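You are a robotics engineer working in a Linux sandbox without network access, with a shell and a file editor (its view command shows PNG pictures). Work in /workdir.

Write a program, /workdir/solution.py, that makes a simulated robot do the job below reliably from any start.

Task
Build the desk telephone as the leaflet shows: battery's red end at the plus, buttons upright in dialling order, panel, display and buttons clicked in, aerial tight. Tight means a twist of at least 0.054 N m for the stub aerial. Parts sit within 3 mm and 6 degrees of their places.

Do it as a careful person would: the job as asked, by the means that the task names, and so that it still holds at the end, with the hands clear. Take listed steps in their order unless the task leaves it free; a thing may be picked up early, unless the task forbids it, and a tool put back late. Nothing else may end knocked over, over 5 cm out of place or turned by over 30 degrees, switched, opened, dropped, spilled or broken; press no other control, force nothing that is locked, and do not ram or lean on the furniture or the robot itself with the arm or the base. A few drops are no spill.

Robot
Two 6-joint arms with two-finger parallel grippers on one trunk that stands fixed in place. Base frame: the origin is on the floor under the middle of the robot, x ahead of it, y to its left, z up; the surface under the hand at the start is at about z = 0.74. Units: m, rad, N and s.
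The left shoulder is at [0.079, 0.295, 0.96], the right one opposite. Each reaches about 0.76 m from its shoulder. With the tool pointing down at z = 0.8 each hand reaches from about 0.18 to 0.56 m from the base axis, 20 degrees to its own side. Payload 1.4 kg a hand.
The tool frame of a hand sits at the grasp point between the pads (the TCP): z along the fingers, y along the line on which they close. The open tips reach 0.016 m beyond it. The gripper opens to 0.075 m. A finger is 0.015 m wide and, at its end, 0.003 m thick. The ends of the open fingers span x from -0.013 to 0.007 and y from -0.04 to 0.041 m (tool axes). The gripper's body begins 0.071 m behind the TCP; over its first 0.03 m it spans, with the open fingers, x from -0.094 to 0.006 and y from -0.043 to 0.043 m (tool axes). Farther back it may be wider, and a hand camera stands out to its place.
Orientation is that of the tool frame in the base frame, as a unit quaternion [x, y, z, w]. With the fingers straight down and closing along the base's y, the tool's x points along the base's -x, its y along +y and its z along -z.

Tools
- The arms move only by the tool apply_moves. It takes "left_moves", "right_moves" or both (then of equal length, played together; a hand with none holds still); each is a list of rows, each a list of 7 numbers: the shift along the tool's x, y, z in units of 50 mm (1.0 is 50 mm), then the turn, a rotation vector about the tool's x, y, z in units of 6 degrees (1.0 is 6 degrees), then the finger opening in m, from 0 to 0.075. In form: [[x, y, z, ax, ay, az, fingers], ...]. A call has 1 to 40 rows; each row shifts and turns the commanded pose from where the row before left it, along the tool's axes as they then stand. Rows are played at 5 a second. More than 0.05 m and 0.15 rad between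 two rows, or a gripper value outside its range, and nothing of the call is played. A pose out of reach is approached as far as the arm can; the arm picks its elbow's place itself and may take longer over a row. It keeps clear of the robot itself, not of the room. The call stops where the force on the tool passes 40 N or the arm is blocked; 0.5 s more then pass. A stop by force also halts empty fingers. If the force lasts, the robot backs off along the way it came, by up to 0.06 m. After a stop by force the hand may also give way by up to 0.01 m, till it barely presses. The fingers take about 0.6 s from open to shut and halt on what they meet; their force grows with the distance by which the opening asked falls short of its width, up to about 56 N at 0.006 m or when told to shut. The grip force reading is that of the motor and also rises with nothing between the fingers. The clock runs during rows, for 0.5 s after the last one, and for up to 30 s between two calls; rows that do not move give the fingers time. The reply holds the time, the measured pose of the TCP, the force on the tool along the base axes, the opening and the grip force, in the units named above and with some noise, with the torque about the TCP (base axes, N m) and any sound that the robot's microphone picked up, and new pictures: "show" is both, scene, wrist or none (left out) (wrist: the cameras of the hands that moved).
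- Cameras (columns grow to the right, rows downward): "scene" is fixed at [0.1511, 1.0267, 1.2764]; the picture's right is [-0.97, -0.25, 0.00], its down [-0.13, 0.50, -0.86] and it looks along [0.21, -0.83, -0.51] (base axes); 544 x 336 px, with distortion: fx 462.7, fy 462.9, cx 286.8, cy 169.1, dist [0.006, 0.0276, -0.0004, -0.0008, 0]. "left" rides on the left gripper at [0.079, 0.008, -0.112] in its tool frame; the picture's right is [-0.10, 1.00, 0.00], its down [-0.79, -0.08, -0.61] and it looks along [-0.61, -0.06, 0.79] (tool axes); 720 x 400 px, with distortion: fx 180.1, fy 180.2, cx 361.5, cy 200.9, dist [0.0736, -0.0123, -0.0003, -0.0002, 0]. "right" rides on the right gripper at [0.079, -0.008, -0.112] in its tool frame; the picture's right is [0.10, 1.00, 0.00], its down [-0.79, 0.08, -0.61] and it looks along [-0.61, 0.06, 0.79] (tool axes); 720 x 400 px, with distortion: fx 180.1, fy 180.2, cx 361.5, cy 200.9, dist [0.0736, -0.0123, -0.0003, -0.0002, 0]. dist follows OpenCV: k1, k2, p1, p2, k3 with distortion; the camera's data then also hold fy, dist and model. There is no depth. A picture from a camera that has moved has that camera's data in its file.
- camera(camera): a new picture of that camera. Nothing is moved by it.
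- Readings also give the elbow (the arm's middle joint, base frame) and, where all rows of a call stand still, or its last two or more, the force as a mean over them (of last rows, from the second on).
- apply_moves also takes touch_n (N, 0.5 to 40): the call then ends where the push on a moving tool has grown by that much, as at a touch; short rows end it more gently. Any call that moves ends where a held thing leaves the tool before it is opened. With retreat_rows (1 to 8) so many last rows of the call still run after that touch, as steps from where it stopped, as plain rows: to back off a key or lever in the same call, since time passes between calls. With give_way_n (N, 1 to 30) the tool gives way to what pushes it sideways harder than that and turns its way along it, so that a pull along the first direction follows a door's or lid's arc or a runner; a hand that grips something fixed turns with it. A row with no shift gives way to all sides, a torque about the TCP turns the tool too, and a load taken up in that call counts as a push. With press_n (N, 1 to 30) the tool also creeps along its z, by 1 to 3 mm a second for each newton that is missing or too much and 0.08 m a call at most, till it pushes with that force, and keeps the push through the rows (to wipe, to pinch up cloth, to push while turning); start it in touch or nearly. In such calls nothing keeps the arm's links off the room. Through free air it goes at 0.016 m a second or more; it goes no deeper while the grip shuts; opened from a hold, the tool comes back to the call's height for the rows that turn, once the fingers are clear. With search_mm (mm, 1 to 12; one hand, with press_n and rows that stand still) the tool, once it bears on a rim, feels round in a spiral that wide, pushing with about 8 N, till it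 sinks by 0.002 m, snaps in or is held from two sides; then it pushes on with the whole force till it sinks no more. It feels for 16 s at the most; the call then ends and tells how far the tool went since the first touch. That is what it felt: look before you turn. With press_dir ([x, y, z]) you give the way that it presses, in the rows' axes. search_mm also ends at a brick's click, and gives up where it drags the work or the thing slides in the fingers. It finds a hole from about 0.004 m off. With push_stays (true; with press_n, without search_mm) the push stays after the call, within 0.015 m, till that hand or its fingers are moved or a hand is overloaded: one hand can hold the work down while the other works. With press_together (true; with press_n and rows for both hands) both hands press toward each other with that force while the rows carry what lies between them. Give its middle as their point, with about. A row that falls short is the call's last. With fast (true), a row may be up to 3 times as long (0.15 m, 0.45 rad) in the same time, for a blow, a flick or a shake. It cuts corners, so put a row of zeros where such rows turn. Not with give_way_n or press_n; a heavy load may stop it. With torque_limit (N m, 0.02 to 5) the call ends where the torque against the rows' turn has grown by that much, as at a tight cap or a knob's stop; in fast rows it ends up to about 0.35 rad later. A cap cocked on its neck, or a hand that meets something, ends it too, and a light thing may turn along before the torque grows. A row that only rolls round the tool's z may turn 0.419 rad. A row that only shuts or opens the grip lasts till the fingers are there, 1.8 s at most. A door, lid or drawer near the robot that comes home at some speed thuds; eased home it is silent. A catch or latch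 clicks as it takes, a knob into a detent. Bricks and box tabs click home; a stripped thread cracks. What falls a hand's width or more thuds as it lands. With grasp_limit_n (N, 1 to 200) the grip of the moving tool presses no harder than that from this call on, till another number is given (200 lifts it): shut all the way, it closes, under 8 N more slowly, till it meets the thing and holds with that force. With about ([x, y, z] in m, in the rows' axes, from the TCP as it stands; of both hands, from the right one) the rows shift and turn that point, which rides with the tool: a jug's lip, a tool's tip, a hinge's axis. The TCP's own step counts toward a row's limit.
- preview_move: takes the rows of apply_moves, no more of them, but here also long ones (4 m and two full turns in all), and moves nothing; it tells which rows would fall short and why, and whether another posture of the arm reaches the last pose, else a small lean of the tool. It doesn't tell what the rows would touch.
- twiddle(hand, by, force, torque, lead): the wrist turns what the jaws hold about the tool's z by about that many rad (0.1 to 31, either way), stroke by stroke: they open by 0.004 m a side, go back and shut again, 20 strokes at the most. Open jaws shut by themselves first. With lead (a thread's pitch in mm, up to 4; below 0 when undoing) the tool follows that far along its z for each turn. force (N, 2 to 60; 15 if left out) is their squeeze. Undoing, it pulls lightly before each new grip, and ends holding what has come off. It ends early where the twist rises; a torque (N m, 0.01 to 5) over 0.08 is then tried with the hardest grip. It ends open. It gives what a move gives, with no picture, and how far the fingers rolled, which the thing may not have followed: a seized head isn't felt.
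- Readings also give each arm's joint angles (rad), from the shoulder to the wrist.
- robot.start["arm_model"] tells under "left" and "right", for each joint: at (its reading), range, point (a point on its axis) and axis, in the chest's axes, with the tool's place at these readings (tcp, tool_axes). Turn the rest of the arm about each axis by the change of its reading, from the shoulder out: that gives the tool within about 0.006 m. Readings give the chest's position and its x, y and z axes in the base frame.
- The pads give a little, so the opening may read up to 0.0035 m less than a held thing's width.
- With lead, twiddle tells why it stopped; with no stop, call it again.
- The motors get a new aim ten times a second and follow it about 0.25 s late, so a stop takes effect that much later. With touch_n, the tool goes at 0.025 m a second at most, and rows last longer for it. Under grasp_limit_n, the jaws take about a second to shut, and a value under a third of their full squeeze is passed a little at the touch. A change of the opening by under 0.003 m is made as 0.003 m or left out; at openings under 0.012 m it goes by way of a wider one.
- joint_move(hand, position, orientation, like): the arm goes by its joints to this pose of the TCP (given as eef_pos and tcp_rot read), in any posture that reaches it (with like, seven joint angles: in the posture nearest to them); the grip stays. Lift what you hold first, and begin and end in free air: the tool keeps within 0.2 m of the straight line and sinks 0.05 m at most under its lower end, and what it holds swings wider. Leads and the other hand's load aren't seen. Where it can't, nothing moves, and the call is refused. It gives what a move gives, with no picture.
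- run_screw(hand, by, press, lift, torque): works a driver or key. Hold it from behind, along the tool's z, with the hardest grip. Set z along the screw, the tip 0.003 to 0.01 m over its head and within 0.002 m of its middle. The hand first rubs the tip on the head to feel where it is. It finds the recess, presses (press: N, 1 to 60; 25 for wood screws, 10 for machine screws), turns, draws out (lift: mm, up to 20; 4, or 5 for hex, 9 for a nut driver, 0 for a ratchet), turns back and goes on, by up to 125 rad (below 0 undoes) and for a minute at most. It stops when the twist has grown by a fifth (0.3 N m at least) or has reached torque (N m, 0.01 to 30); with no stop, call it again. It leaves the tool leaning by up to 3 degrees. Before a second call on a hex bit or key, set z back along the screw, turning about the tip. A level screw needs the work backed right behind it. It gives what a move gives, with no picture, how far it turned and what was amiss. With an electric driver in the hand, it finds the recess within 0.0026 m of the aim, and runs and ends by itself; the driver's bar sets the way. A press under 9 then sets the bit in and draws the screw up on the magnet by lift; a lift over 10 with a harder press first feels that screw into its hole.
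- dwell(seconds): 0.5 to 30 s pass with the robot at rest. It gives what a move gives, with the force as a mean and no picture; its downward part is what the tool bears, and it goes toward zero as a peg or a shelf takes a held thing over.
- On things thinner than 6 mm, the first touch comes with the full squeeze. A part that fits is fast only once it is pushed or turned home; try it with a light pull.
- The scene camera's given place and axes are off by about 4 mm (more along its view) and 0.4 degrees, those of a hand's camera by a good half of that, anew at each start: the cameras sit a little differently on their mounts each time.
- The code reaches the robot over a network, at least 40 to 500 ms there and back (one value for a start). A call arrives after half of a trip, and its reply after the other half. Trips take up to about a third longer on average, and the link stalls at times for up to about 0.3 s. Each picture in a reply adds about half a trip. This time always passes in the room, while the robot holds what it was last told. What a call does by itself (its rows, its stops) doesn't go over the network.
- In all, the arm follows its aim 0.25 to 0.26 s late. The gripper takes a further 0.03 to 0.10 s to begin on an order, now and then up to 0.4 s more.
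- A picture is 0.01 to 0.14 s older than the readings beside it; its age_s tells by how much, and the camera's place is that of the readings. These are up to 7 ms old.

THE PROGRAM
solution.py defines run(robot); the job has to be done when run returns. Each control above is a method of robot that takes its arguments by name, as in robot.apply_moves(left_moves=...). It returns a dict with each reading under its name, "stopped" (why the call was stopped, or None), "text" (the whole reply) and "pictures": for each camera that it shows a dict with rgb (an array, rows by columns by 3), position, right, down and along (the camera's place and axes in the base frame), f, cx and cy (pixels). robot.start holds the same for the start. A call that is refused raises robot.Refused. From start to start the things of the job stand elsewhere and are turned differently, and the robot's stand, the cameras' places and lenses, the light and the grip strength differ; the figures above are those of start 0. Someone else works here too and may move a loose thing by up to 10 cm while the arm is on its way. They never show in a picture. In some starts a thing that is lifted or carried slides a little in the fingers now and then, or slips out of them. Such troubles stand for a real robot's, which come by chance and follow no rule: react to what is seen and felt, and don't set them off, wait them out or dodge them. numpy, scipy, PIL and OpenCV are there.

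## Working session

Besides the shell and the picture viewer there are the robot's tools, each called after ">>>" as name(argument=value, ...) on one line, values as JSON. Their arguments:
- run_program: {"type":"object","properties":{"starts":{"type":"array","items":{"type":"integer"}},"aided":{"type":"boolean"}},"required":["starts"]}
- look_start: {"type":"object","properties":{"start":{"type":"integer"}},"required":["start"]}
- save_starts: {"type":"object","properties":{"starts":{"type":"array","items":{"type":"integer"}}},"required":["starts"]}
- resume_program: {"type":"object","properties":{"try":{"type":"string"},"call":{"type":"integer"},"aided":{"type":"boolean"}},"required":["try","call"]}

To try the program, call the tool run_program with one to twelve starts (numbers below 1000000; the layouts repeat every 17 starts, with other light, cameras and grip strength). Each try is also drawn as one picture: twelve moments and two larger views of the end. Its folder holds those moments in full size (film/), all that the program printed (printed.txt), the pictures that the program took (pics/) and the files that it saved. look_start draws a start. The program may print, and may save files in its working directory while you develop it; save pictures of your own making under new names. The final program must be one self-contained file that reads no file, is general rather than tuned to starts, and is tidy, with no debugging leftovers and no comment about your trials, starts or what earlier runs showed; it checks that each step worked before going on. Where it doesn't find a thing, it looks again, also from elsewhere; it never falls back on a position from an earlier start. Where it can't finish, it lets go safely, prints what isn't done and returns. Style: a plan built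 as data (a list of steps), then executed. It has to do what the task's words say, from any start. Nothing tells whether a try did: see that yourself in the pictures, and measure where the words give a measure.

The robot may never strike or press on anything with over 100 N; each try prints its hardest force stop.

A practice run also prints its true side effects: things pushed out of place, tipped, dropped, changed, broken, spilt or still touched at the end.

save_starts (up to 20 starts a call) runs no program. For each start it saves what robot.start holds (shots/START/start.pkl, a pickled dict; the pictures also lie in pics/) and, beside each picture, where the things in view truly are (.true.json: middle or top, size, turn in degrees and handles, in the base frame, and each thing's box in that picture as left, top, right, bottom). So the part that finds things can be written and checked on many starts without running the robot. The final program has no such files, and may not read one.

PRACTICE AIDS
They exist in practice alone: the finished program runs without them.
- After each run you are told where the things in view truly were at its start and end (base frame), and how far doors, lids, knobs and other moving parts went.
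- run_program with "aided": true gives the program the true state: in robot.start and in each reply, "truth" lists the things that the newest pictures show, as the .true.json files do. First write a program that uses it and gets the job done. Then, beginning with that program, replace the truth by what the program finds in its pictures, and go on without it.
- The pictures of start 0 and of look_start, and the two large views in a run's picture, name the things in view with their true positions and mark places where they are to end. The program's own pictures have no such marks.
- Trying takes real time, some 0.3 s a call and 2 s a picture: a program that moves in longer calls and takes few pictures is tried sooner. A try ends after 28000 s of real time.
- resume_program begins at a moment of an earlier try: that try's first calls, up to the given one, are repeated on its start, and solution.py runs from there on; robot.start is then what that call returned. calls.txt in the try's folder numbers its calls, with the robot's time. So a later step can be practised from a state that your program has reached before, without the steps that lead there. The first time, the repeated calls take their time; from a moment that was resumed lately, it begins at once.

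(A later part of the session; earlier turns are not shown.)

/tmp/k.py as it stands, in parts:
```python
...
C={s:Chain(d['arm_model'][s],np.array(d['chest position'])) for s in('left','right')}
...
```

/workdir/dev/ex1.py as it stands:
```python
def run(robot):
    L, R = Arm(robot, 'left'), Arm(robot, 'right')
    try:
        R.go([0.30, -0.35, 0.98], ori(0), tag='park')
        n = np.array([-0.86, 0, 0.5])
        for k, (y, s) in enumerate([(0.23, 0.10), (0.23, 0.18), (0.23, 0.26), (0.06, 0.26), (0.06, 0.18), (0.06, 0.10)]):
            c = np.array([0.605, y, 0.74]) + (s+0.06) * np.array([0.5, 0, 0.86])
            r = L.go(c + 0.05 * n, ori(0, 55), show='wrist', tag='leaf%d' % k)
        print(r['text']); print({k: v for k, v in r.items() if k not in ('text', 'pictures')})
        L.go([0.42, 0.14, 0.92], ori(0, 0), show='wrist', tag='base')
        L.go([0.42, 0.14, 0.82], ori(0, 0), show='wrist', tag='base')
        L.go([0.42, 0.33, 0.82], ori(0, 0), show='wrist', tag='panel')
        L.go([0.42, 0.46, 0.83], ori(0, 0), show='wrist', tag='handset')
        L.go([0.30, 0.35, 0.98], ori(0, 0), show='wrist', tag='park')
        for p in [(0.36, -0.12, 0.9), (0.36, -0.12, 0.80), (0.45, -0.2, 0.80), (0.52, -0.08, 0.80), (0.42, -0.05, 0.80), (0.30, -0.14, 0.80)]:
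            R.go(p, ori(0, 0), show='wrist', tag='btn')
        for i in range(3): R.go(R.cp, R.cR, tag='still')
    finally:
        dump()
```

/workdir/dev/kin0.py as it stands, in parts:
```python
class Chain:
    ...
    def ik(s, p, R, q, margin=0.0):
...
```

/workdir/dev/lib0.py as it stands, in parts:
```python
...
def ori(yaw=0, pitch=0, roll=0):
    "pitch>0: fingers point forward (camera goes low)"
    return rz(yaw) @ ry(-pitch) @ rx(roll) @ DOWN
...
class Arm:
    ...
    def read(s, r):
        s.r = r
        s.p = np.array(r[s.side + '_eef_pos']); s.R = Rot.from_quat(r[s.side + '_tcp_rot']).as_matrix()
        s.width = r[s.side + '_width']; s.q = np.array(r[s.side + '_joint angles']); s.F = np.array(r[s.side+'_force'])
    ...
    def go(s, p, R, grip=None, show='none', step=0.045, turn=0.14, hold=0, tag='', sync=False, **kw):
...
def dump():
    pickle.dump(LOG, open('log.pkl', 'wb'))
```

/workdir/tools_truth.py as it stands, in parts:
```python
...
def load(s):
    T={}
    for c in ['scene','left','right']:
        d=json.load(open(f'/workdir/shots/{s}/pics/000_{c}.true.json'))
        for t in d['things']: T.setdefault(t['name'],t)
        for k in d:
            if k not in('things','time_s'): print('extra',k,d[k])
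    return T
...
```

```bash
cd /workdir; cat > dev/exlib.py <<'E'
def quat(R): return [float(v) for v in Rot.from_matrix(R).as_quat()]
CAM = {'left': np.array([0.079, 0.008, -0.112]), 'right': np.array([0.079, -0.008, -0.112])}
def setup(robot):
    A = {}
    for s in ('left', 'right'):
        A[s] = Arm(robot, s); A[s].C = Chain(robot.start['arm_model'][s], np.array(robot.start['chest position']))
    return A['left'], A['right']
def jm(A, p, Rm, tag='jm'):
    r = A.robot.joint_move(hand=A.side, position=[float(v) for v in p], orientation=quat(Rm))
    A.read(r); A.cp, A.cR = np.array(p, float), Rm
    return r
def reach(A, p, Rm):
    q = A.q[A.C.idx]; rv = Rot.from_matrix(A.cR.T @ Rm).as_rotvec()
    for f in np.linspace(0.1, 1, 10):
        q, ok = A.C.ik(A.cp + f * (p - A.cp), A.cR @ Rot.from_rotvec(rv * f).as_matrix(), q, 0.06)
        if not ok: return False
    return True
def view(A, target, yaw, pitch, z, ang, tag, grip=None):
    "ang: angle of the line of sight from the tool's z toward the fingers"
    Rm = ori(yaw, pitch)
    d = Rm @ np.array([-np.sin(np.radians(ang)), 0, np.cos(np.radians(ang))])
    cz = z + (Rm @ CAM[A.side])[2]
    c = np.array(target) - d * (target[2] - cz) / d[2]
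    p = c - Rm @ CAM[A.side]
    if not reach(A, p, Rm):
        print('skip', tag, yaw, pitch); return
    A.go(p, Rm, grip=grip, show='wrist', hold=5, tag=tag)
E
cat > dev/ex3.py <<'E'
def run(robot):
    L, R = setup(robot)
    try:
        jm(R, [0.30, -0.35, 0.95], ori(0)); jm(L, [0.30, 0.25, 0.95], ori(0))
        for name, c in [('base', (0.381, 0.135, 0.76)), ('panel', (0.365, 0.33, 0.765))]:
            c = np.array(c)
            for yaw in (0, -45, -90, -45, 0, 45, 90, 45):
                view(L, c, yaw, 0, 0.83 if abs(yaw) != 45 else 0.86, 18, name)
            for dx, dy in [(-0.045, -0.04), (0.045, -0.04), (0.045, 0.04), (-0.045, 0.04)]:
                for yaw, pitch in [(-40, 40), (0, 20), (40, 30)]:
                    view(L, c + [dx, dy, 0], yaw, pitch, 0.815, 8, name + ' near')
        for name, c in [('handset', (0.365, 0.448, 0.77)), ('speaker', (0.425, 0.558, 0.753))]:
            for yaw, pitch in [(0, 0), (30, 40), (60, 10), (90, 10), (90, 35), (45,20)]:
                view(L, c, yaw, pitch, 0.83, 12, name)
        L.go([0.3, 0.36, 0.86], ori(0))
        for yaw, pitch in [(0, -10), (45, -10), (90, 0), (90, 30), (0, 0), (-70, 0), (-70, 25)]:
            view(L, (0.211, 0.363, 0.752), yaw, pitch, 0.82, 15, 'battery')
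        L.go([0.30, 0.40, 0.95], ori(0))
        for name, c in [('board', (0.498, -0.075, 0.76)), ('display', (0.509, -0.261, 0.755)), ('aerial', (0.41, -0.2, 0.753))]:
            for yaw, pitch in [(0, 10), (0, 45), (45, 40), (80, 15), (30, 20), (-30, 15), (-30, 40)]:
                view(R, c, yaw, pitch, 0.805, 10, name)
        for c in [(0.31, -0.082, 0.755), (0.31, -0.17, 0.755), (0.26, -0.14, 0.755)]:
            for yaw, pitch in [(0, 0), (0, 20), (60, 30), (-60, 20)]:
                view(R, c, yaw, pitch, 0.80, 10, 'buttons')
        for g in (0.075, 0.05, 0.03, 0.02, 0.01, 0.0):
            R.go([0.33, -0.2, 0.86], ori(0), grip=g, show='wrist', hold=5, tag='fingers')
    finally:
        dump()
E
cat dev/lib0.py dev/kin0.py dev/exlib.py dev/ex3.py | sed "s/^        print(tag, s.side.*//" > solution.py
```

```text
(no output)
```

>>> run_program(starts=[0])

```text
start 0: the program ran to its end; ended at 298 s after 101 calls; force stops 0; side effects: none; picture: runs/005_start0/film.png
truly, at the start (base frame, m): telephone base middle [0.381, 0.135, 0.758], turned -94.0 degrees; phone cell pack middle [0.211, 0.363, 0.752], turned -109.0 degrees; round loudspeaker middle [0.425, 0.558, 0.753], turned -55.0 degrees; main circuit board middle [0.498, -0.075, 0.759], turned -90.0 degrees; cordless handset middle [0.365, 0.448, 0.764], turned -90.0 degrees; keypad panel middle [0.365, 0.33, 0.758], turned -90.0 degrees; display unit middle [0.509, -0.261, 0.755], turned -55.0 degrees; number one button middle [0.273, -0.199, 0.753], turned -132.0 degrees; number two button middle [0.344, -0.098, 0.753], turned 53.0 degrees; number three button middle [0.231, -0.085, 0.753], turned -68.0 degrees; number four button middle [0.364, -0.175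, 0.753], turned 78.0 degrees; number five button middle [0.31, -0.082, 0.754], turned -97.0 degrees; number six button middle [0.414, -0.03, 0.754], turned -82.0 degrees; call button middle [0.324, 0.002, 0.753], turned 57.0 degrees; number seven button middle [0.38, -0.123, 0.753], turned 91.0 degrees; number eight button middle [0.232, 0.058, 0.753], turned 148.0 degrees
truly, at the end (base frame, m): telephone base middle [0.381, 0.135, 0.758], turned -94.0 degrees; phone cell pack middle [0.211, 0.363, 0.752], turned -109.0 degrees; round loudspeaker middle [0.425, 0.558, 0.753], turned -55.0 degrees; main circuit board middle [0.498, -0.075, 0.759], turned -90.0 degrees; cordless handset middle [0.365, 0.448, 0.764], turned -90.0 degrees; keypad panel middle [0.365, 0.33, 0.758], turned -90.0 degrees; display unit middle [0.509, -0.261, 0.755], turned -55.0 degrees; number one button middle [0.273, -0.199, 0.753], turned -132.0 degrees; number two button middle [0.344, -0.098, 0.753], turned 53.0 degrees; number three button middle [0.231, -0.085, 0.753], turned -68.0 degrees; number four button middle [0.364, -0.175, 0.753], turned 78.0 degrees; number five button middle [0.31, -0.082, 0.754], turned -97.0 degrees; number six button middle [0.414, -0.03, 0.754], turned -82.0 degrees; call button middle [0.324, 0.002, 0.753], turned 57.0 degrees; number seven button middle [0.38, -0.123, 0.753], turned 91.0 degrees; number eight button middle [0.232, 0.058, 0.753], turned 148.0 degrees
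skip board 0 10
```

```bash
cd /workdir; ls runs
```

```text
002_start1
003_start0
004_start0
004_start6
005_start0
```

```bash
cd /workdir; cat > dev/sheet.py <<'E'
import pickle,cv2,numpy as np
def pics(run):
    out=[]
    for tag,side,cp,cR,r in pickle.load(open(f'/workdir/runs/{run}/log.pkl','rb')):
        if side in r.get('pictures',{}): out.append((tag,side,r))
    return out
def sheet(ims,cols,path,labels=None):
    h=max(i.shape[0] for i in ims);w=max(i.shape[1] for i in ims)
    rows=-(-len(ims)//cols);S=np.zeros((rows*h,cols*w,3),np.uint8)
    for k,i in enumerate(ims):
        i=np.ascontiguousarray(i[...,::-1] if i.ndim==3 else np.dstack([i]*3))
        if labels is not None: cv2.putText(i,str(labels[k]),(3,14),0,0.5,(0,255,255),1,cv2.LINE_AA)
        S[k//cols*h:k//cols*h+i.shape[0],k%cols*w:k%cols*w+i.shape[1]]=i
    cv2.imwrite(path,S)
E
cd dev; python3 -c "
from sheet import *
P=pics('005_start0');print([(i,p[0]) for i,p in enumerate(P)])
def cr(i,s=2,x0=180,x1=540,y1=220): 
    t,sd,r=P[i];return cv2.resize(r['pictures'][sd]['rgb'][:y1,x0:x1][::-1,::-1],None,fx=s,fy=s,interpolation=cv2.INTER_CUBIC)
I=[0,9,11,12,15,18];sheet([cr(i) for i in I],2,'/tmp/a.png',I)
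I=[20,28,30,31,32,33];sheet([cr(i) for i in I],2,'/tmp/b.png',I)
"
```

```text
[(0, 'base'), (1, 'base'), (2, 'base'), (3, 'base'), (4, 'base'), (5, 'base'), (6, 'base'), (7, 'base'), (8, 'base near'), (9, 'base near'), (10, 'base near'), (11, 'base near'), (12, 'base near'), (13, 'base near'), (14, 'base near'), (15, 'base near'), (16, 'base near'), (17, 'base near'), (18, 'base near'), (19, 'base near'), (20, 'panel'), (21, 'panel'), (22, 'panel'), (23, 'panel'), (24, 'panel'), (25, 'panel'), (26, 'panel'), (27, 'panel'), (28, 'panel near'), (29, 'panel near'), (30, 'panel near'), (31, 'panel near'), (32, 'panel near'), (33, 'panel near'), (34, 'panel near'), (35, 'panel near'), (36, 'panel near'), (37, 'panel near'), (38, 'panel near'), (39, 'panel near'), (40, 'handset'), (41, 'handset'), (42, 'handset'), (43, 'handset'), (44, 'handset'), (45, 'handset'), (46, 'speaker'), (47, 'speaker'), (48, 'speaker'), (49, 'speaker'), (50, 'speaker'), (51, 'speaker'), (52, 'battery'), (53, 'battery'), (54, 'battery'), (55, 'battery'), (56, 'battery'), (57, 'battery'), (58, 'battery'), (59, 'board'), (60, 'board'), (61, 'board'), (62, 'board'), (63, 'board'), (64, 'board'), (65, 'display'), (66, 'display'), (67, 'display'), (68, 'display'), (69, 'display'), (70, 'display'), (71, 'display'), (72, 'aerial'), (73, 'aerial'), (74, 'aerial'), (75, 'aerial'), (76, 'aerial'), (77, 'aerial'), (78, 'aerial'), (79, 'buttons'), (80, 'buttons'), (81, 'buttons'), (82, 'buttons'), (83, 'buttons'), (84, 'buttons'), (85, 'buttons'), (86, 'buttons'), (87, 'buttons'), (88, 'buttons'), (89, 'buttons'), (90, 'buttons'), (91, 'fingers'), (92, 'fingers'), (93, 'fingers'), (94, 'fingers'), (95, 'fingers'), (96, 'fingers')]
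```

View /tmp/a.png

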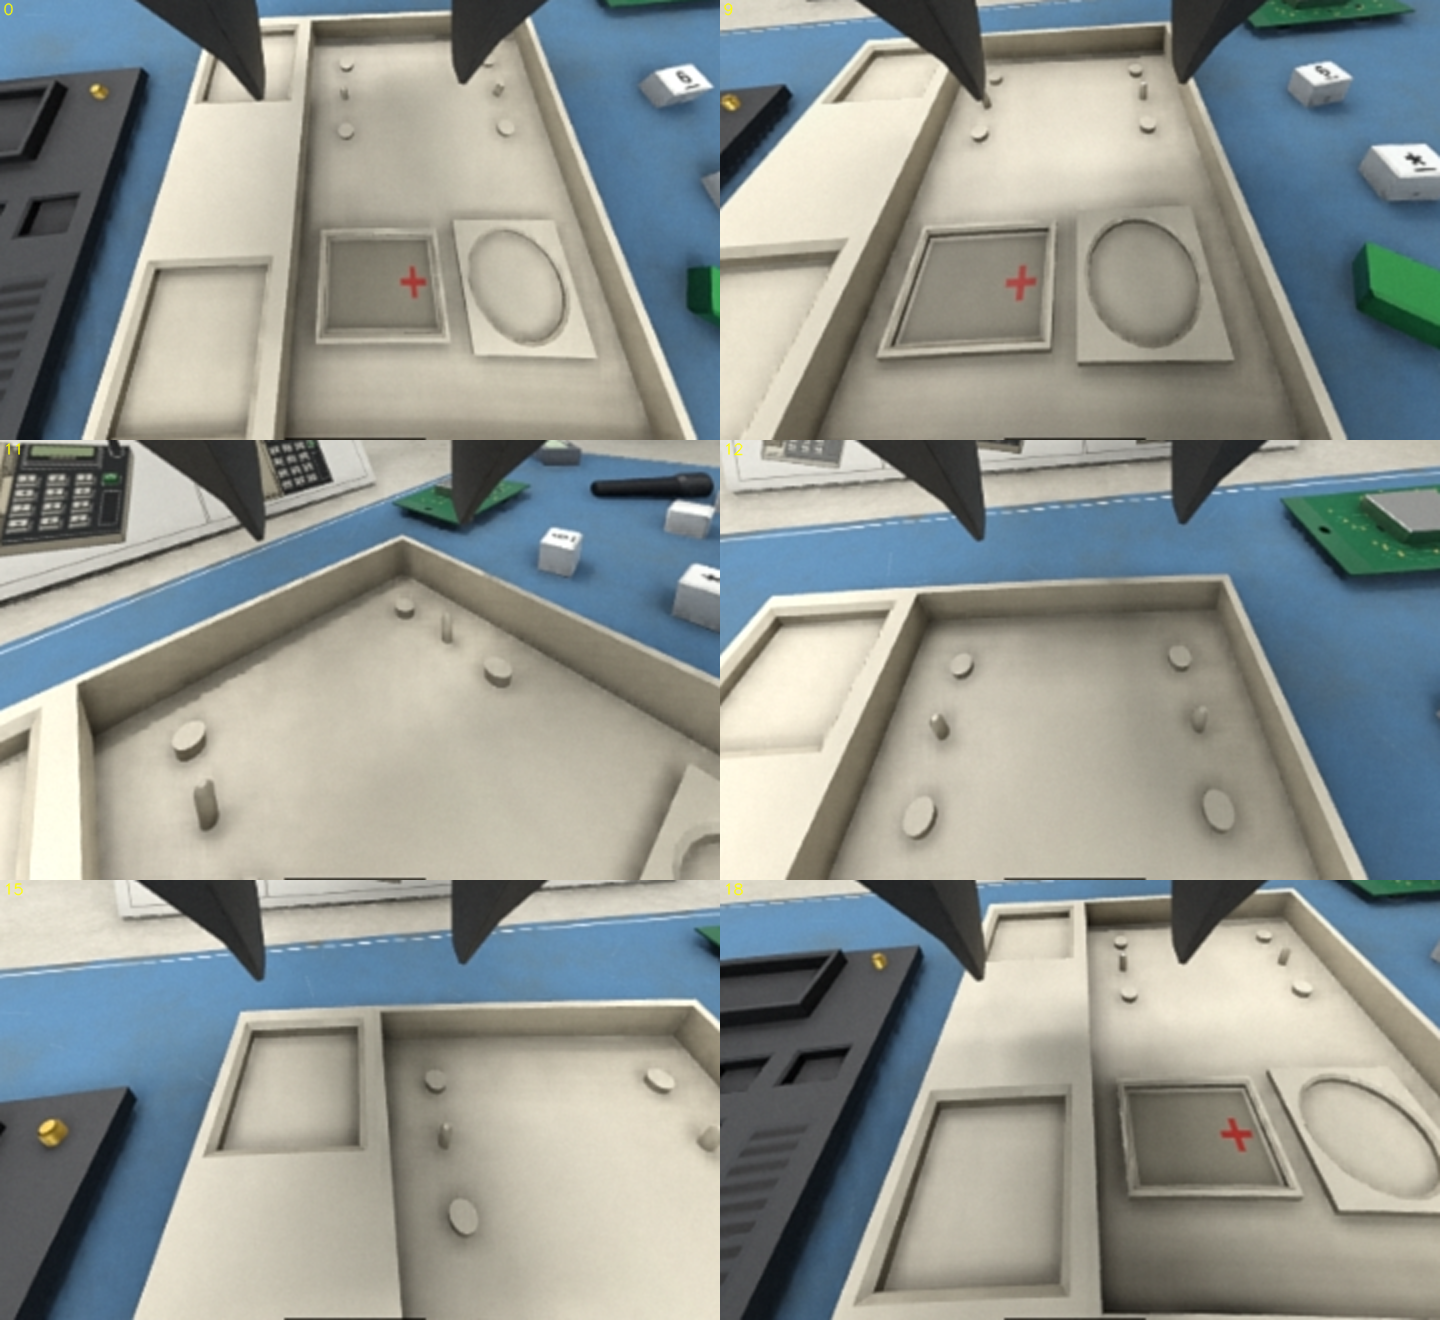

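View /tmp/b.png

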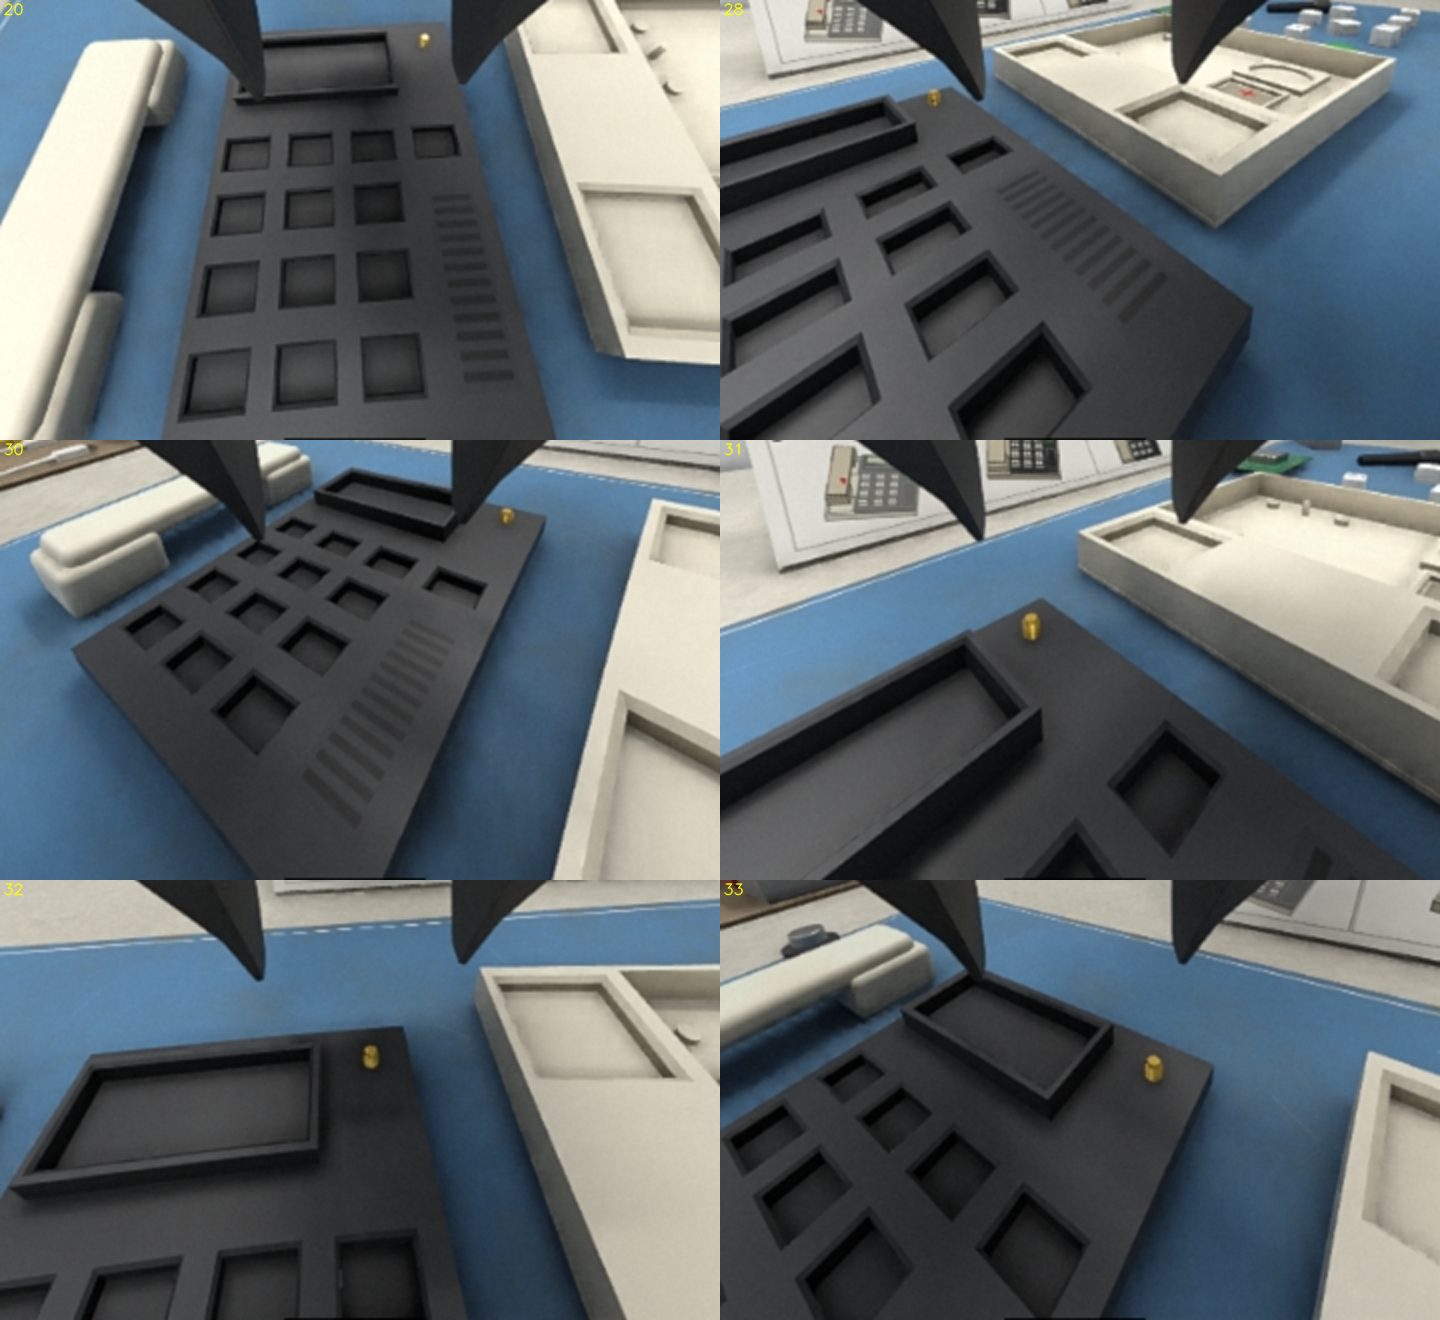

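```bash
cd /workdir/dev; python3 -c "
from sheet import *
P=pics('005_start0')
def cr(i,s=2,x0=260,x1=470,y1=190): 
    t,sd,r=P[i];return cv2.resize(r['pictures'][sd]['rgb'][:y1,x0:x1][::-1,::-1],None,fx=s,fy=s,interpolation=cv2.INTER_CUBIC)
I=[41,44,47,50,52,55,58,59,60,61,66,67,70,73,75,78];sheet([cr(i) for i in I],4,'/tmp/a.png',I)
"
```

```text
(no output)
```

View /tmp/a.png

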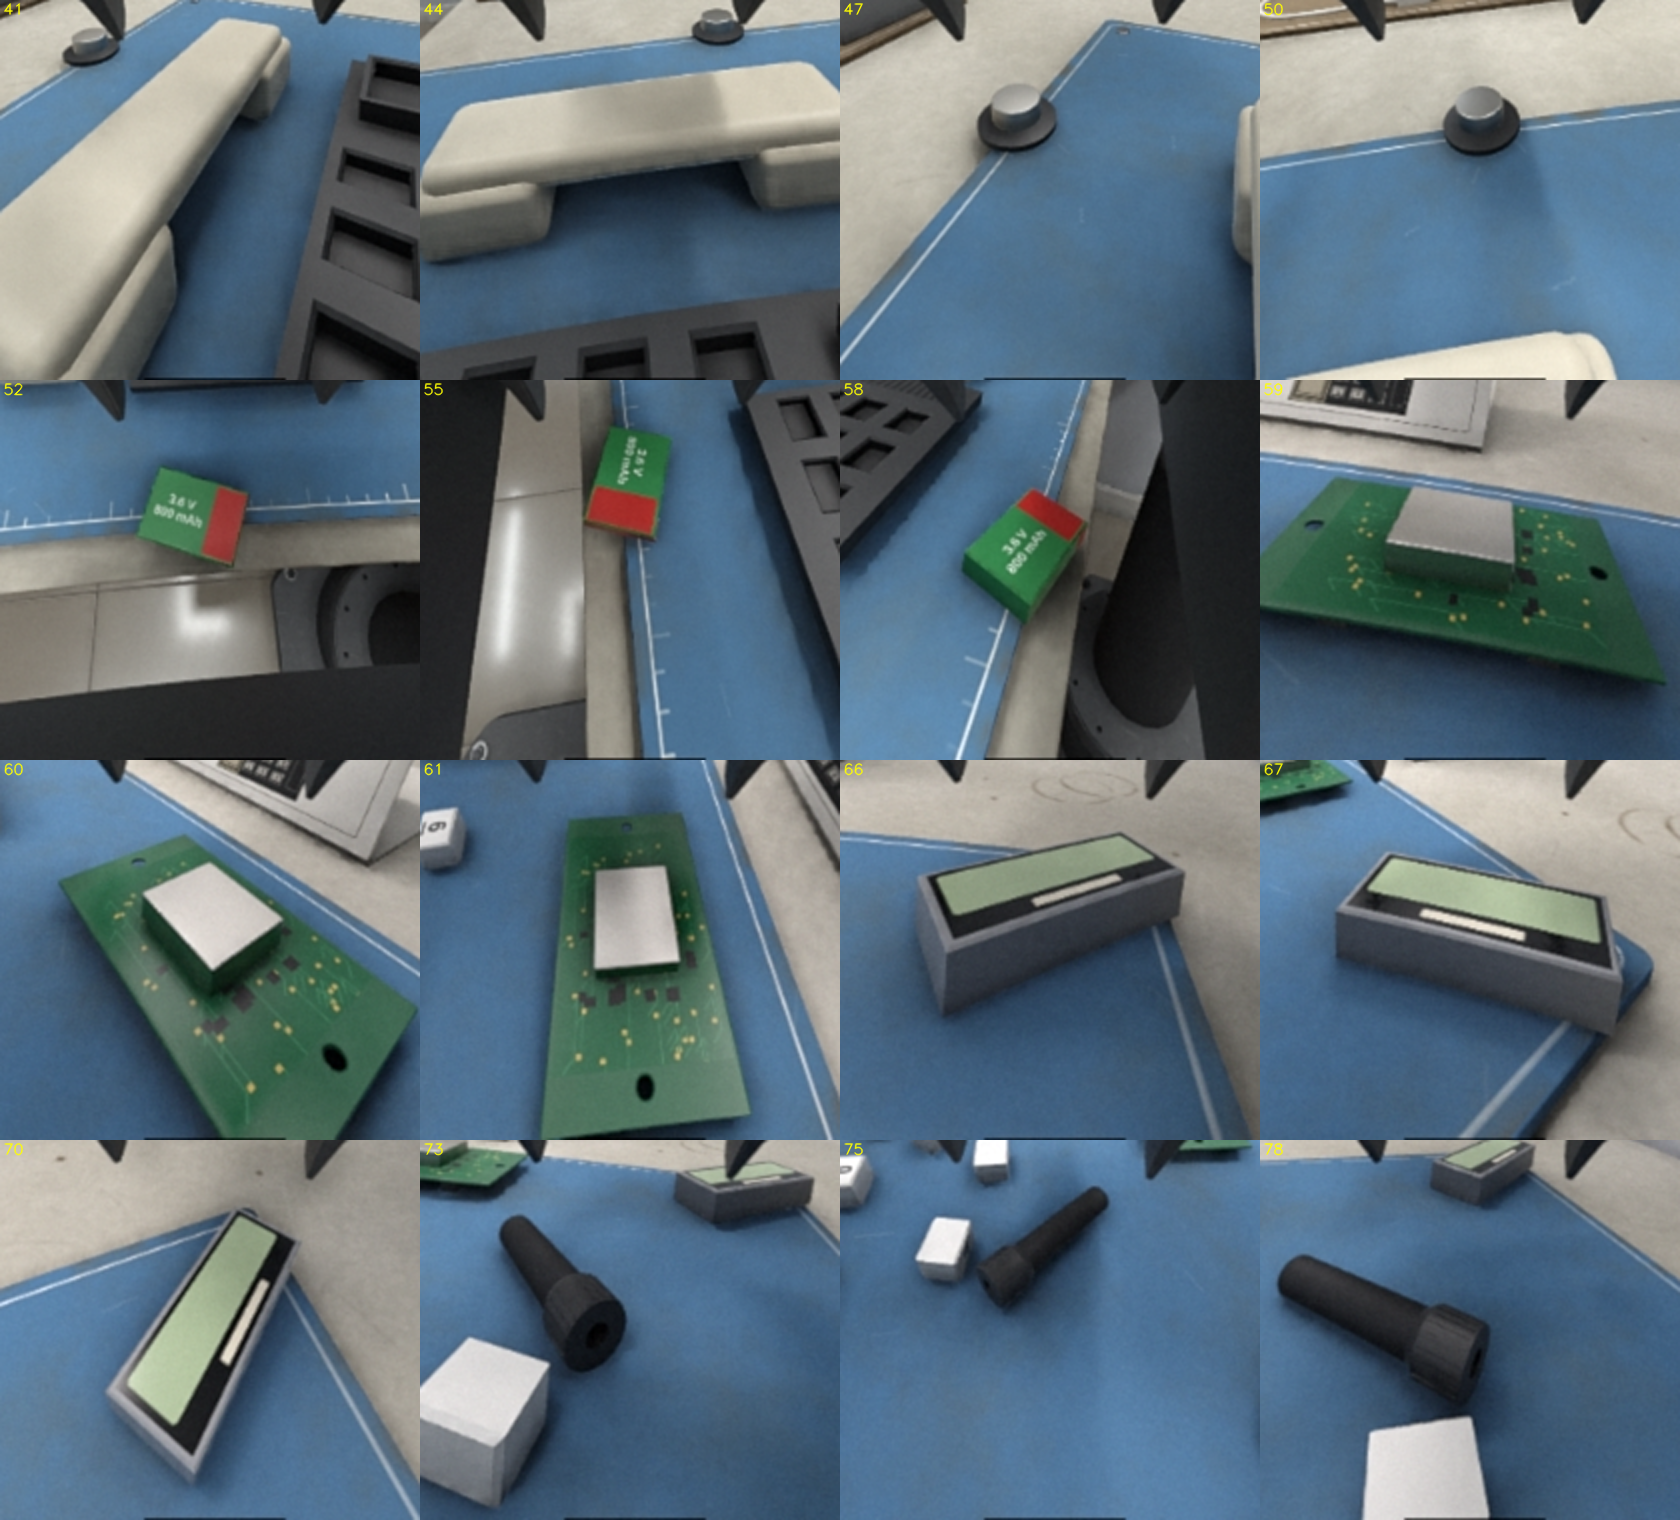

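```bash
mkdir -p /workdir/src; cd /workdir/src; cat > a_geo.py <<'E'
import itertools
import re

import cv2
import numpy as np
from scipy.spatial import ConvexHull
from scipy.spatial.transform import Rotation

MM = 0.001
DEG = np.pi / 180
UP = np.array([0.0, 0.0, 1.0])


# ---------------------------------------------------------------- poses (4 x 4 matrices)

def unit(v):
    return v / (np.linalg.norm(v, axis=-1, keepdims=True) + 1e-12)


def rotation(vector):
    return cv2.Rodrigues(np.asarray(vector, float))[0]


def rotvec(matrix):
    return Rotation.from_matrix(matrix[:3, :3]).as_rotvec()


def pose(position=(0, 0, 0), turn=None):
    T = np.eye(4)
    T[:3, 3] = position
    if turn is not None:
        T[:3, :3] = turn
    return T


def shift(x=0.0, y=0.0, z=0.0):
    return pose((x, y, z))


def spin(axis, degrees):
    return pose(turn=rotation(np.eye(3)["xyz".index(axis)] * degrees * DEG))


def flat_pose(x, y, z, yaw):
    return shift(x, y, z) @ spin("z", yaw)


def inverse(T):
    return pose(-T[:3, :3].T @ T[:3, 3], T[:3, :3].T)


def apply(T, points):
    return np.asarray(points, float) @ T[:3, :3].T + T[:3, 3]


def nudge(T, d):
    """T shifted by d[:3] and turned by d[3:] about its own origin, both in the outer axes."""
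    return pose(T[:3, 3] + d[:3], rotation(d[3:]) @ T[:3, :3])


def gap(A, B):
    """The nudge that takes B to A."""
    return np.r_[A[:3, 3] - B[:3, 3], rotvec(A[:3, :3] @ B[:3, :3].T)]


def yaw_of(T):
    return np.degrees(np.arctan2(T[1, 0], T[0, 0]))


def wrap(degrees, period=360.0):
    return (degrees + period / 2) % period - period / 2


def angle_between(a, b):
    return np.degrees(np.arccos(np.clip(np.dot(unit(a), unit(b)), -1, 1)))


E
cat > b_shape.py <<'E'
# ---------------------------------------------------------------- shapes (built in mm, kept in m)

SHARP, HOLLOW, ROUND = 0, 1, 2


class Shape:
    """A thing as the edges that a camera sees on it and the convex solids that hide what is behind."""

    def __init__(self, spacing=3.0):
        self.spacing = spacing
        self.rows = []
        self.solids = []
        self.corners = []

    def edge(self, a, b, normal_a, normal_b, kind=SHARP, weight=1.0):
        a, b = np.array(a, float), np.array(b, float)
        length = np.linalg.norm(b - a)
        count = max(1, int(round(length / self.spacing)))
        margin = min(1.0, 0.25 * length) / length
        for f in margin + (1 - 2 * margin) * (np.arange(count) + 0.5) / count:
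            self.rows.append(np.r_[(a + f * (b - a)) * MM, unit(b - a), unit(np.array(normal_a, float)),
                                   unit(np.array(normal_b, float)), kind, weight])

    def solid(self, points, edges=True, smooth=0.0, foot=1.0, weight=1.0):
        """A convex solid. Creases under `smooth` degrees show only in outline; `foot` weighs the lowest edges."""
        points = np.array(points, float)
        hull = ConvexHull(points)
        planes = np.unique(np.round(hull.equations, 5), axis=0)
        self.solids.append(planes * [1, 1, 1, MM])
        self.corners.append(points[hull.vertices] * MM)
        if not edges:
            return
        lowest = points[:, 2].min() + 1e-6
        for i, (face, neighbours) in enumerate(zip(hull.simplices, hull.neighbors)):
            for k, j in enumerate(neighbours):
                crease = angle_between(hull.equations[i, :3], hull.equations[j, :3])
                a, b = points[np.delete(face, k)]
                share = weight * (foot if max(a[2], b[2]) < lowest else 1.0)
                if j > i and crease > 0.5 and share > 0:
                    self.edge(a, b, hull.equations[i, :3], hull.equations[j, :3],
                              ROUND if crease < smooth else SHARP, share)

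    def box(self, x0, x1, y0, y1, z0, z1, **style):
        self.solid(list(itertools.product((x0, x1), (y0, y1), (z0, z1))), **style)

    def lathe(self, x, y, profile, sides=16, **style):
        self.solid([(*p, z) for r, z in profile for p in circle(x, y, r, sides)], smooth=400 / sides, **style)

    def rounded(self, x0, x1, y0, y1, z0, z1, r, **style):
        turns = np.radians([0, 30, 60, 90])
        ball = [(np.cos(a) * np.cos(b), np.sin(a) * np.cos(b), np.sin(b)) for a in turns for b in turns]
        points = [(x + sx * r * u, y + sy * r * v, z + sz * r * w) for u, v, w in ball
                  for x, sx in ((x0 + r, -1), (x1 - r, 1)) for y, sy in ((y0 + r, -1), (y1 - r, 1))
                  for z, sz in ((z0 + r, -1), (z1 - r, 1))]
        self.solid(np.unique(np.round(points, 6), axis=0), smooth=60, **style)

    def loop(self, outline, z, before, after, kind=SHARP, weight=1.0):
        """Edges round an outline; the two faces' normals are given as (outward, upward)."""
        for a, b in zip(outline, np.roll(outline, -1, axis=0)):
            out = unit(np.array([b[1] - a[1], a[0] - b[0], 0.0]))
            self.edge((*a, z), (*b, z), before[0] * out + before[1] * UP, after[0] * out + after[1] * UP,
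                      kind, weight)

    def mark(self, outline, z, weight=1.0):
        self.loop(outline, z, (0, 1), (0, 1), weight=weight)

    def pocket(self, x, y, width, length, top, chamfer, weight=1.0):
        self.loop(rectangle(x, y, width + 2 * chamfer, length + 2 * chamfer), top, (0, 1), (-1, 1), weight=weight)
        self.loop(rectangle(x, y, width, length), top - chamfer, (-1, 1), (-1, 1), weight=weight)

    def done(self):
        rows = np.array(self.rows).reshape(-1, 14)
        self.points, self.tangents, self.normal_a, self.normal_b = (rows[:, i:i + 3] for i in (0, 3, 6, 9))
        self.kind, self.weight = rows[:, 12], rows[:, 13]
        return self

    def facing(self, eye):
        """Which edge points face an eye that is given in the shape's own frame."""
        sight = unit(eye - self.points)
        a, b = (sight * self.normal_a).sum(1), (sight * self.normal_b).sum(1)
        return np.select([self.kind == SHARP, self.kind == HOLLOW],
                         [np.maximum(a, b) > 0.03, np.minimum(a, b) > 0.03], a * b < 0)

    def hides(self, eye, points, grow=-0.15 * MM):
        """Which of the points lie behind the shape for that eye."""
        hidden = np.zeros(len(points), bool)
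        for planes in self.solids:
            at_eye = planes[:, :3] @ eye + planes[:, 3] - grow
            at_point = points @ planes[:, :3].T + planes[:, 3] - grow
            with np.errstate(divide="ignore", invalid="ignore"):
                crossing = at_eye / (at_eye - at_point)
            enter = np.where(at_eye > 0, np.where(at_point < 0, crossing, 2.0), 0.0).max(1)
            leave = np.where((at_eye <= 0) & (at_point > 0), crossing, 1.0).min(1)
            hidden |= enter < leave
        return hidden


def rectangle(x, y, width, length):
    return np.array([(-1, -1), (1, -1), (1, 1), (-1, 1)]) * [width / 2, length / 2] + [x, y]


def circle(x, y, radius, sides=16):
    turns = (np.arange(sides) + 0.5) * 2 * np.pi / sides
    return np.c_[x + radius * np.cos(turns), y + radius * np.sin(turns)]


E
cat > /workdir/dev/vis0.py <<'E'
import sys,pickle
sys.path.insert(0,'/workdir/dev')
for f in ('a_geo','b_shape'): exec(open(f'/workdir/src/{f}.py').read())
from sheet import *
np.set_printoptions(precision=3, suppress=True, linewidth=170)
class V:
    def __init__(s,r,side):
        p=r['pictures'][side]; s.r=r; s.side=side
        s.rgb=p['rgb']; s.f=np.array([p['f'],p['fy']]); s.c=np.array([p['cx'],p['cy']]); s.dist=np.array(p['dist'])
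        s.T0=pose(p['position'],Rotation.from_matrix(np.array([p['right'],p['down'],p['along']]).T).as_matrix()); s.T=s.T0.copy()
        s.img=cv2.GaussianBlur(s.rgb.astype(np.float32),(0,0),0.6)
        s.mask=np.zeros(s.rgb.shape[:2],np.uint8)
        if side!='scene':
            s.q=np.array(r[side+'_joint angles'])[[0,1,3,4,5,6]]; s.w=r[side+'_width']
            s.tool=pose(r[side+'_eef_pos'],Rotation.from_quat(r[side+'_tcp_rot']).as_matrix())
    def proj(s,P):
        z=np.maximum(P[...,2:],1e-3); x=P[...,:2]/z; r2=np.minimum((x*x).sum(-1,keepdims=True),6); k1,k2,p1,p2,k3=s.dist
        xy=x[...,:1]*x[...,1:]
        d=x*(1+r2*(k1+r2*(k2+r2*k3)))+np.concatenate([2*p1*xy+p2*(r2+2*x[...,:1]**2),p1*(r2+2*x[...,1:]**2)+2*p2*xy],-1)
        return d*s.f+s.c
    def px(s,P): return s.proj(apply(inverse(s.T),P))
    def ray(s,uv):
        K=np.array([[s.f[0],0,s.c[0]],[0,s.f[1],s.c[1]],[0,0,1]])
        p=cv2.undistortPointsIter(np.array(uv,float).reshape(-1,1,2),K,s.dist,None,None,(3,30,1e-6))[:,0]
        return unit(np.c_[p,np.ones(len(p))])
    def rect(s,T,x0,x1,y0,y1,z,res):
        X,Y=np.meshgrid(np.arange(x0,x1,res),np.arange(y1,y0,-res))
        uv=s.px(apply(T,np.dstack([X,Y,np.full_like(X,z)])*MM)).astype(np.float32)
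        return cv2.remap(s.rgb,uv,None,cv2.INTER_CUBIC)
    def visible(s,S,T,others=()):
        eye=apply(inverse(T),s.T[:3,3]); i=np.nonzero(S.facing(eye))[0]
        P=apply(T,S.points[i]); Pc=apply(inverse(s.T),P); uv=s.proj(Pc); h,w=s.mask.shape
        ok=(Pc[:,2]>0.01)&(uv>4).all(1)&(uv<[w-5,h-5]).all(1)
        i,P,uv=i[ok],P[ok],uv[ok]
        ok=(s.mask[uv[:,1].astype(int),uv[:,0].astype(int)]==0)&~S.hides(eye,S.points[i])
        for So,To in others: ok&=~So.hides(apply(inverse(To),s.T[:3,3]),apply(inverse(To),P),1*MM)
        return i[ok]
    def match(s,S,T,i,reach,sig):
        P=apply(T,S.points[i]); uv=s.px(P); t=unit(s.px(P+S.tangents[i]@T[:3,:3].T*1e-4)-uv); n=t[:,::-1]*[-1,1]
        o=np.arange(-reach-1,reach+1.01,0.5)
        g=uv[:,None]+o[None,:,None]*n[:,None]
        pr=sum(cv2.remap(s.img,(g+k*t[:,None]).astype(np.float32),None,cv2.INTER_CUBIC) for k in(-1,0,1))/3
        d=np.linalg.norm(pr[:,2:]-pr[:,:-2],axis=2); lum=pr[:,1:-1].mean(2)
        c=d[:,1:-1]; pk=(c>d[:,:-2])&(c>=d[:,2:])
        sub=np.clip(0.5*(d[:,:-2]-d[:,2:])/np.minimum(d[:,:-2]-2*c+d[:,2:],-1e-6),-.5,.5)*0.5
        pos=o[2:-2]+sub; st=c/(4+0.05*lum[:,1:-1]); st=pk*st**2/(1+st**2)*(1+0.15*np.log1p(st))
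        sc=st*np.exp(-0.5*(pos/sig)**2); k=sc.argmax(1); a=np.arange(len(k))
        return uv+n*pos[a,k][:,None],n,st[a,k]*S.weight[i],pos[a,k]
    def fitcam(s,items,sched=(8,5,3,2,1.5,1.2,1.2)):
        for sig in sched:
            M=[]
            for k,(S,T) in enumerate(items):
                i=s.visible(S,T,items[:k]+items[k+1:])
                if len(i): M.append((apply(T,S.points[i]),)+s.match(S,T,i,np.ceil(2*sig),sig))
            P,tg,n,w,_=[np.concatenate(x) for x in zip(*M)]
            for it in range(4):
                f=lambda d:((s.proj(apply(inverse(nudge(s.T,d)),P))-tg)*n).sum(1)
                r=f(np.zeros(6)); J=np.array([(f(e*1e-5)-r)/1e-5 for e in np.eye(6)]).T
                W=w/(1+(r/(0.4*sig))**2)**2
                H=J.T@(J*W[:,None]); s.T=nudge(s.T,-np.linalg.solve(H+np.eye(6)*[1e4,1e4,1e4,1e3,1e3,1e3],J.T@(W*r)))
        s.H=H
        return (w*np.exp(-0.5*(r/0.7)**2)).sum()/len(w),len(w)
    def draw(s,items,z=2,crop=None):
        im=cv2.resize(s.rgb,None,fx=z,fy=z,interpolation=cv2.INTER_CUBIC)
        for k,(S,T) in enumerate(items):
            i=s.visible(S,T,items[:k]+items[k+1:])
            for u in (s.px(apply(T,S.points[i]))+0.5)*z-0.5: cv2.circle(im,(int(u[0]*16),int(u[1]*16)),12,(255,0,0),-1,cv2.LINE_AA,4)
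        if crop: im=im[crop[2]*z:crop[3]*z,crop[0]*z:crop[1]*z]
        return im[::-1,::-1]
E
cd /workdir/dev; cat > /tmp/t.py <<'E'
exec(open('/workdir/dev/vis0.py').read())
P=pics('005_start0'); Vs=[V(r,sd) for t,sd,r in P]
B=Shape(4); B.box(-95,95,-90,90,0,24); B.done()
N=Shape(4); N.box(-66,66,-90,90,6,14,foot=0); N.done()
Tb=flat_pose(.381,.135,.746,-94); Tp=flat_pose(.365,.33,.746,-90)
I=[0,2,6,20,22,26]
sheet([Vs[i].draw([(B,Tb),(N,Tp)],1,(0,720,0,300)) for i in I],2,'/tmp/a.png',I)
E
python3 /tmp/t.py
```

```text
(no output)
```

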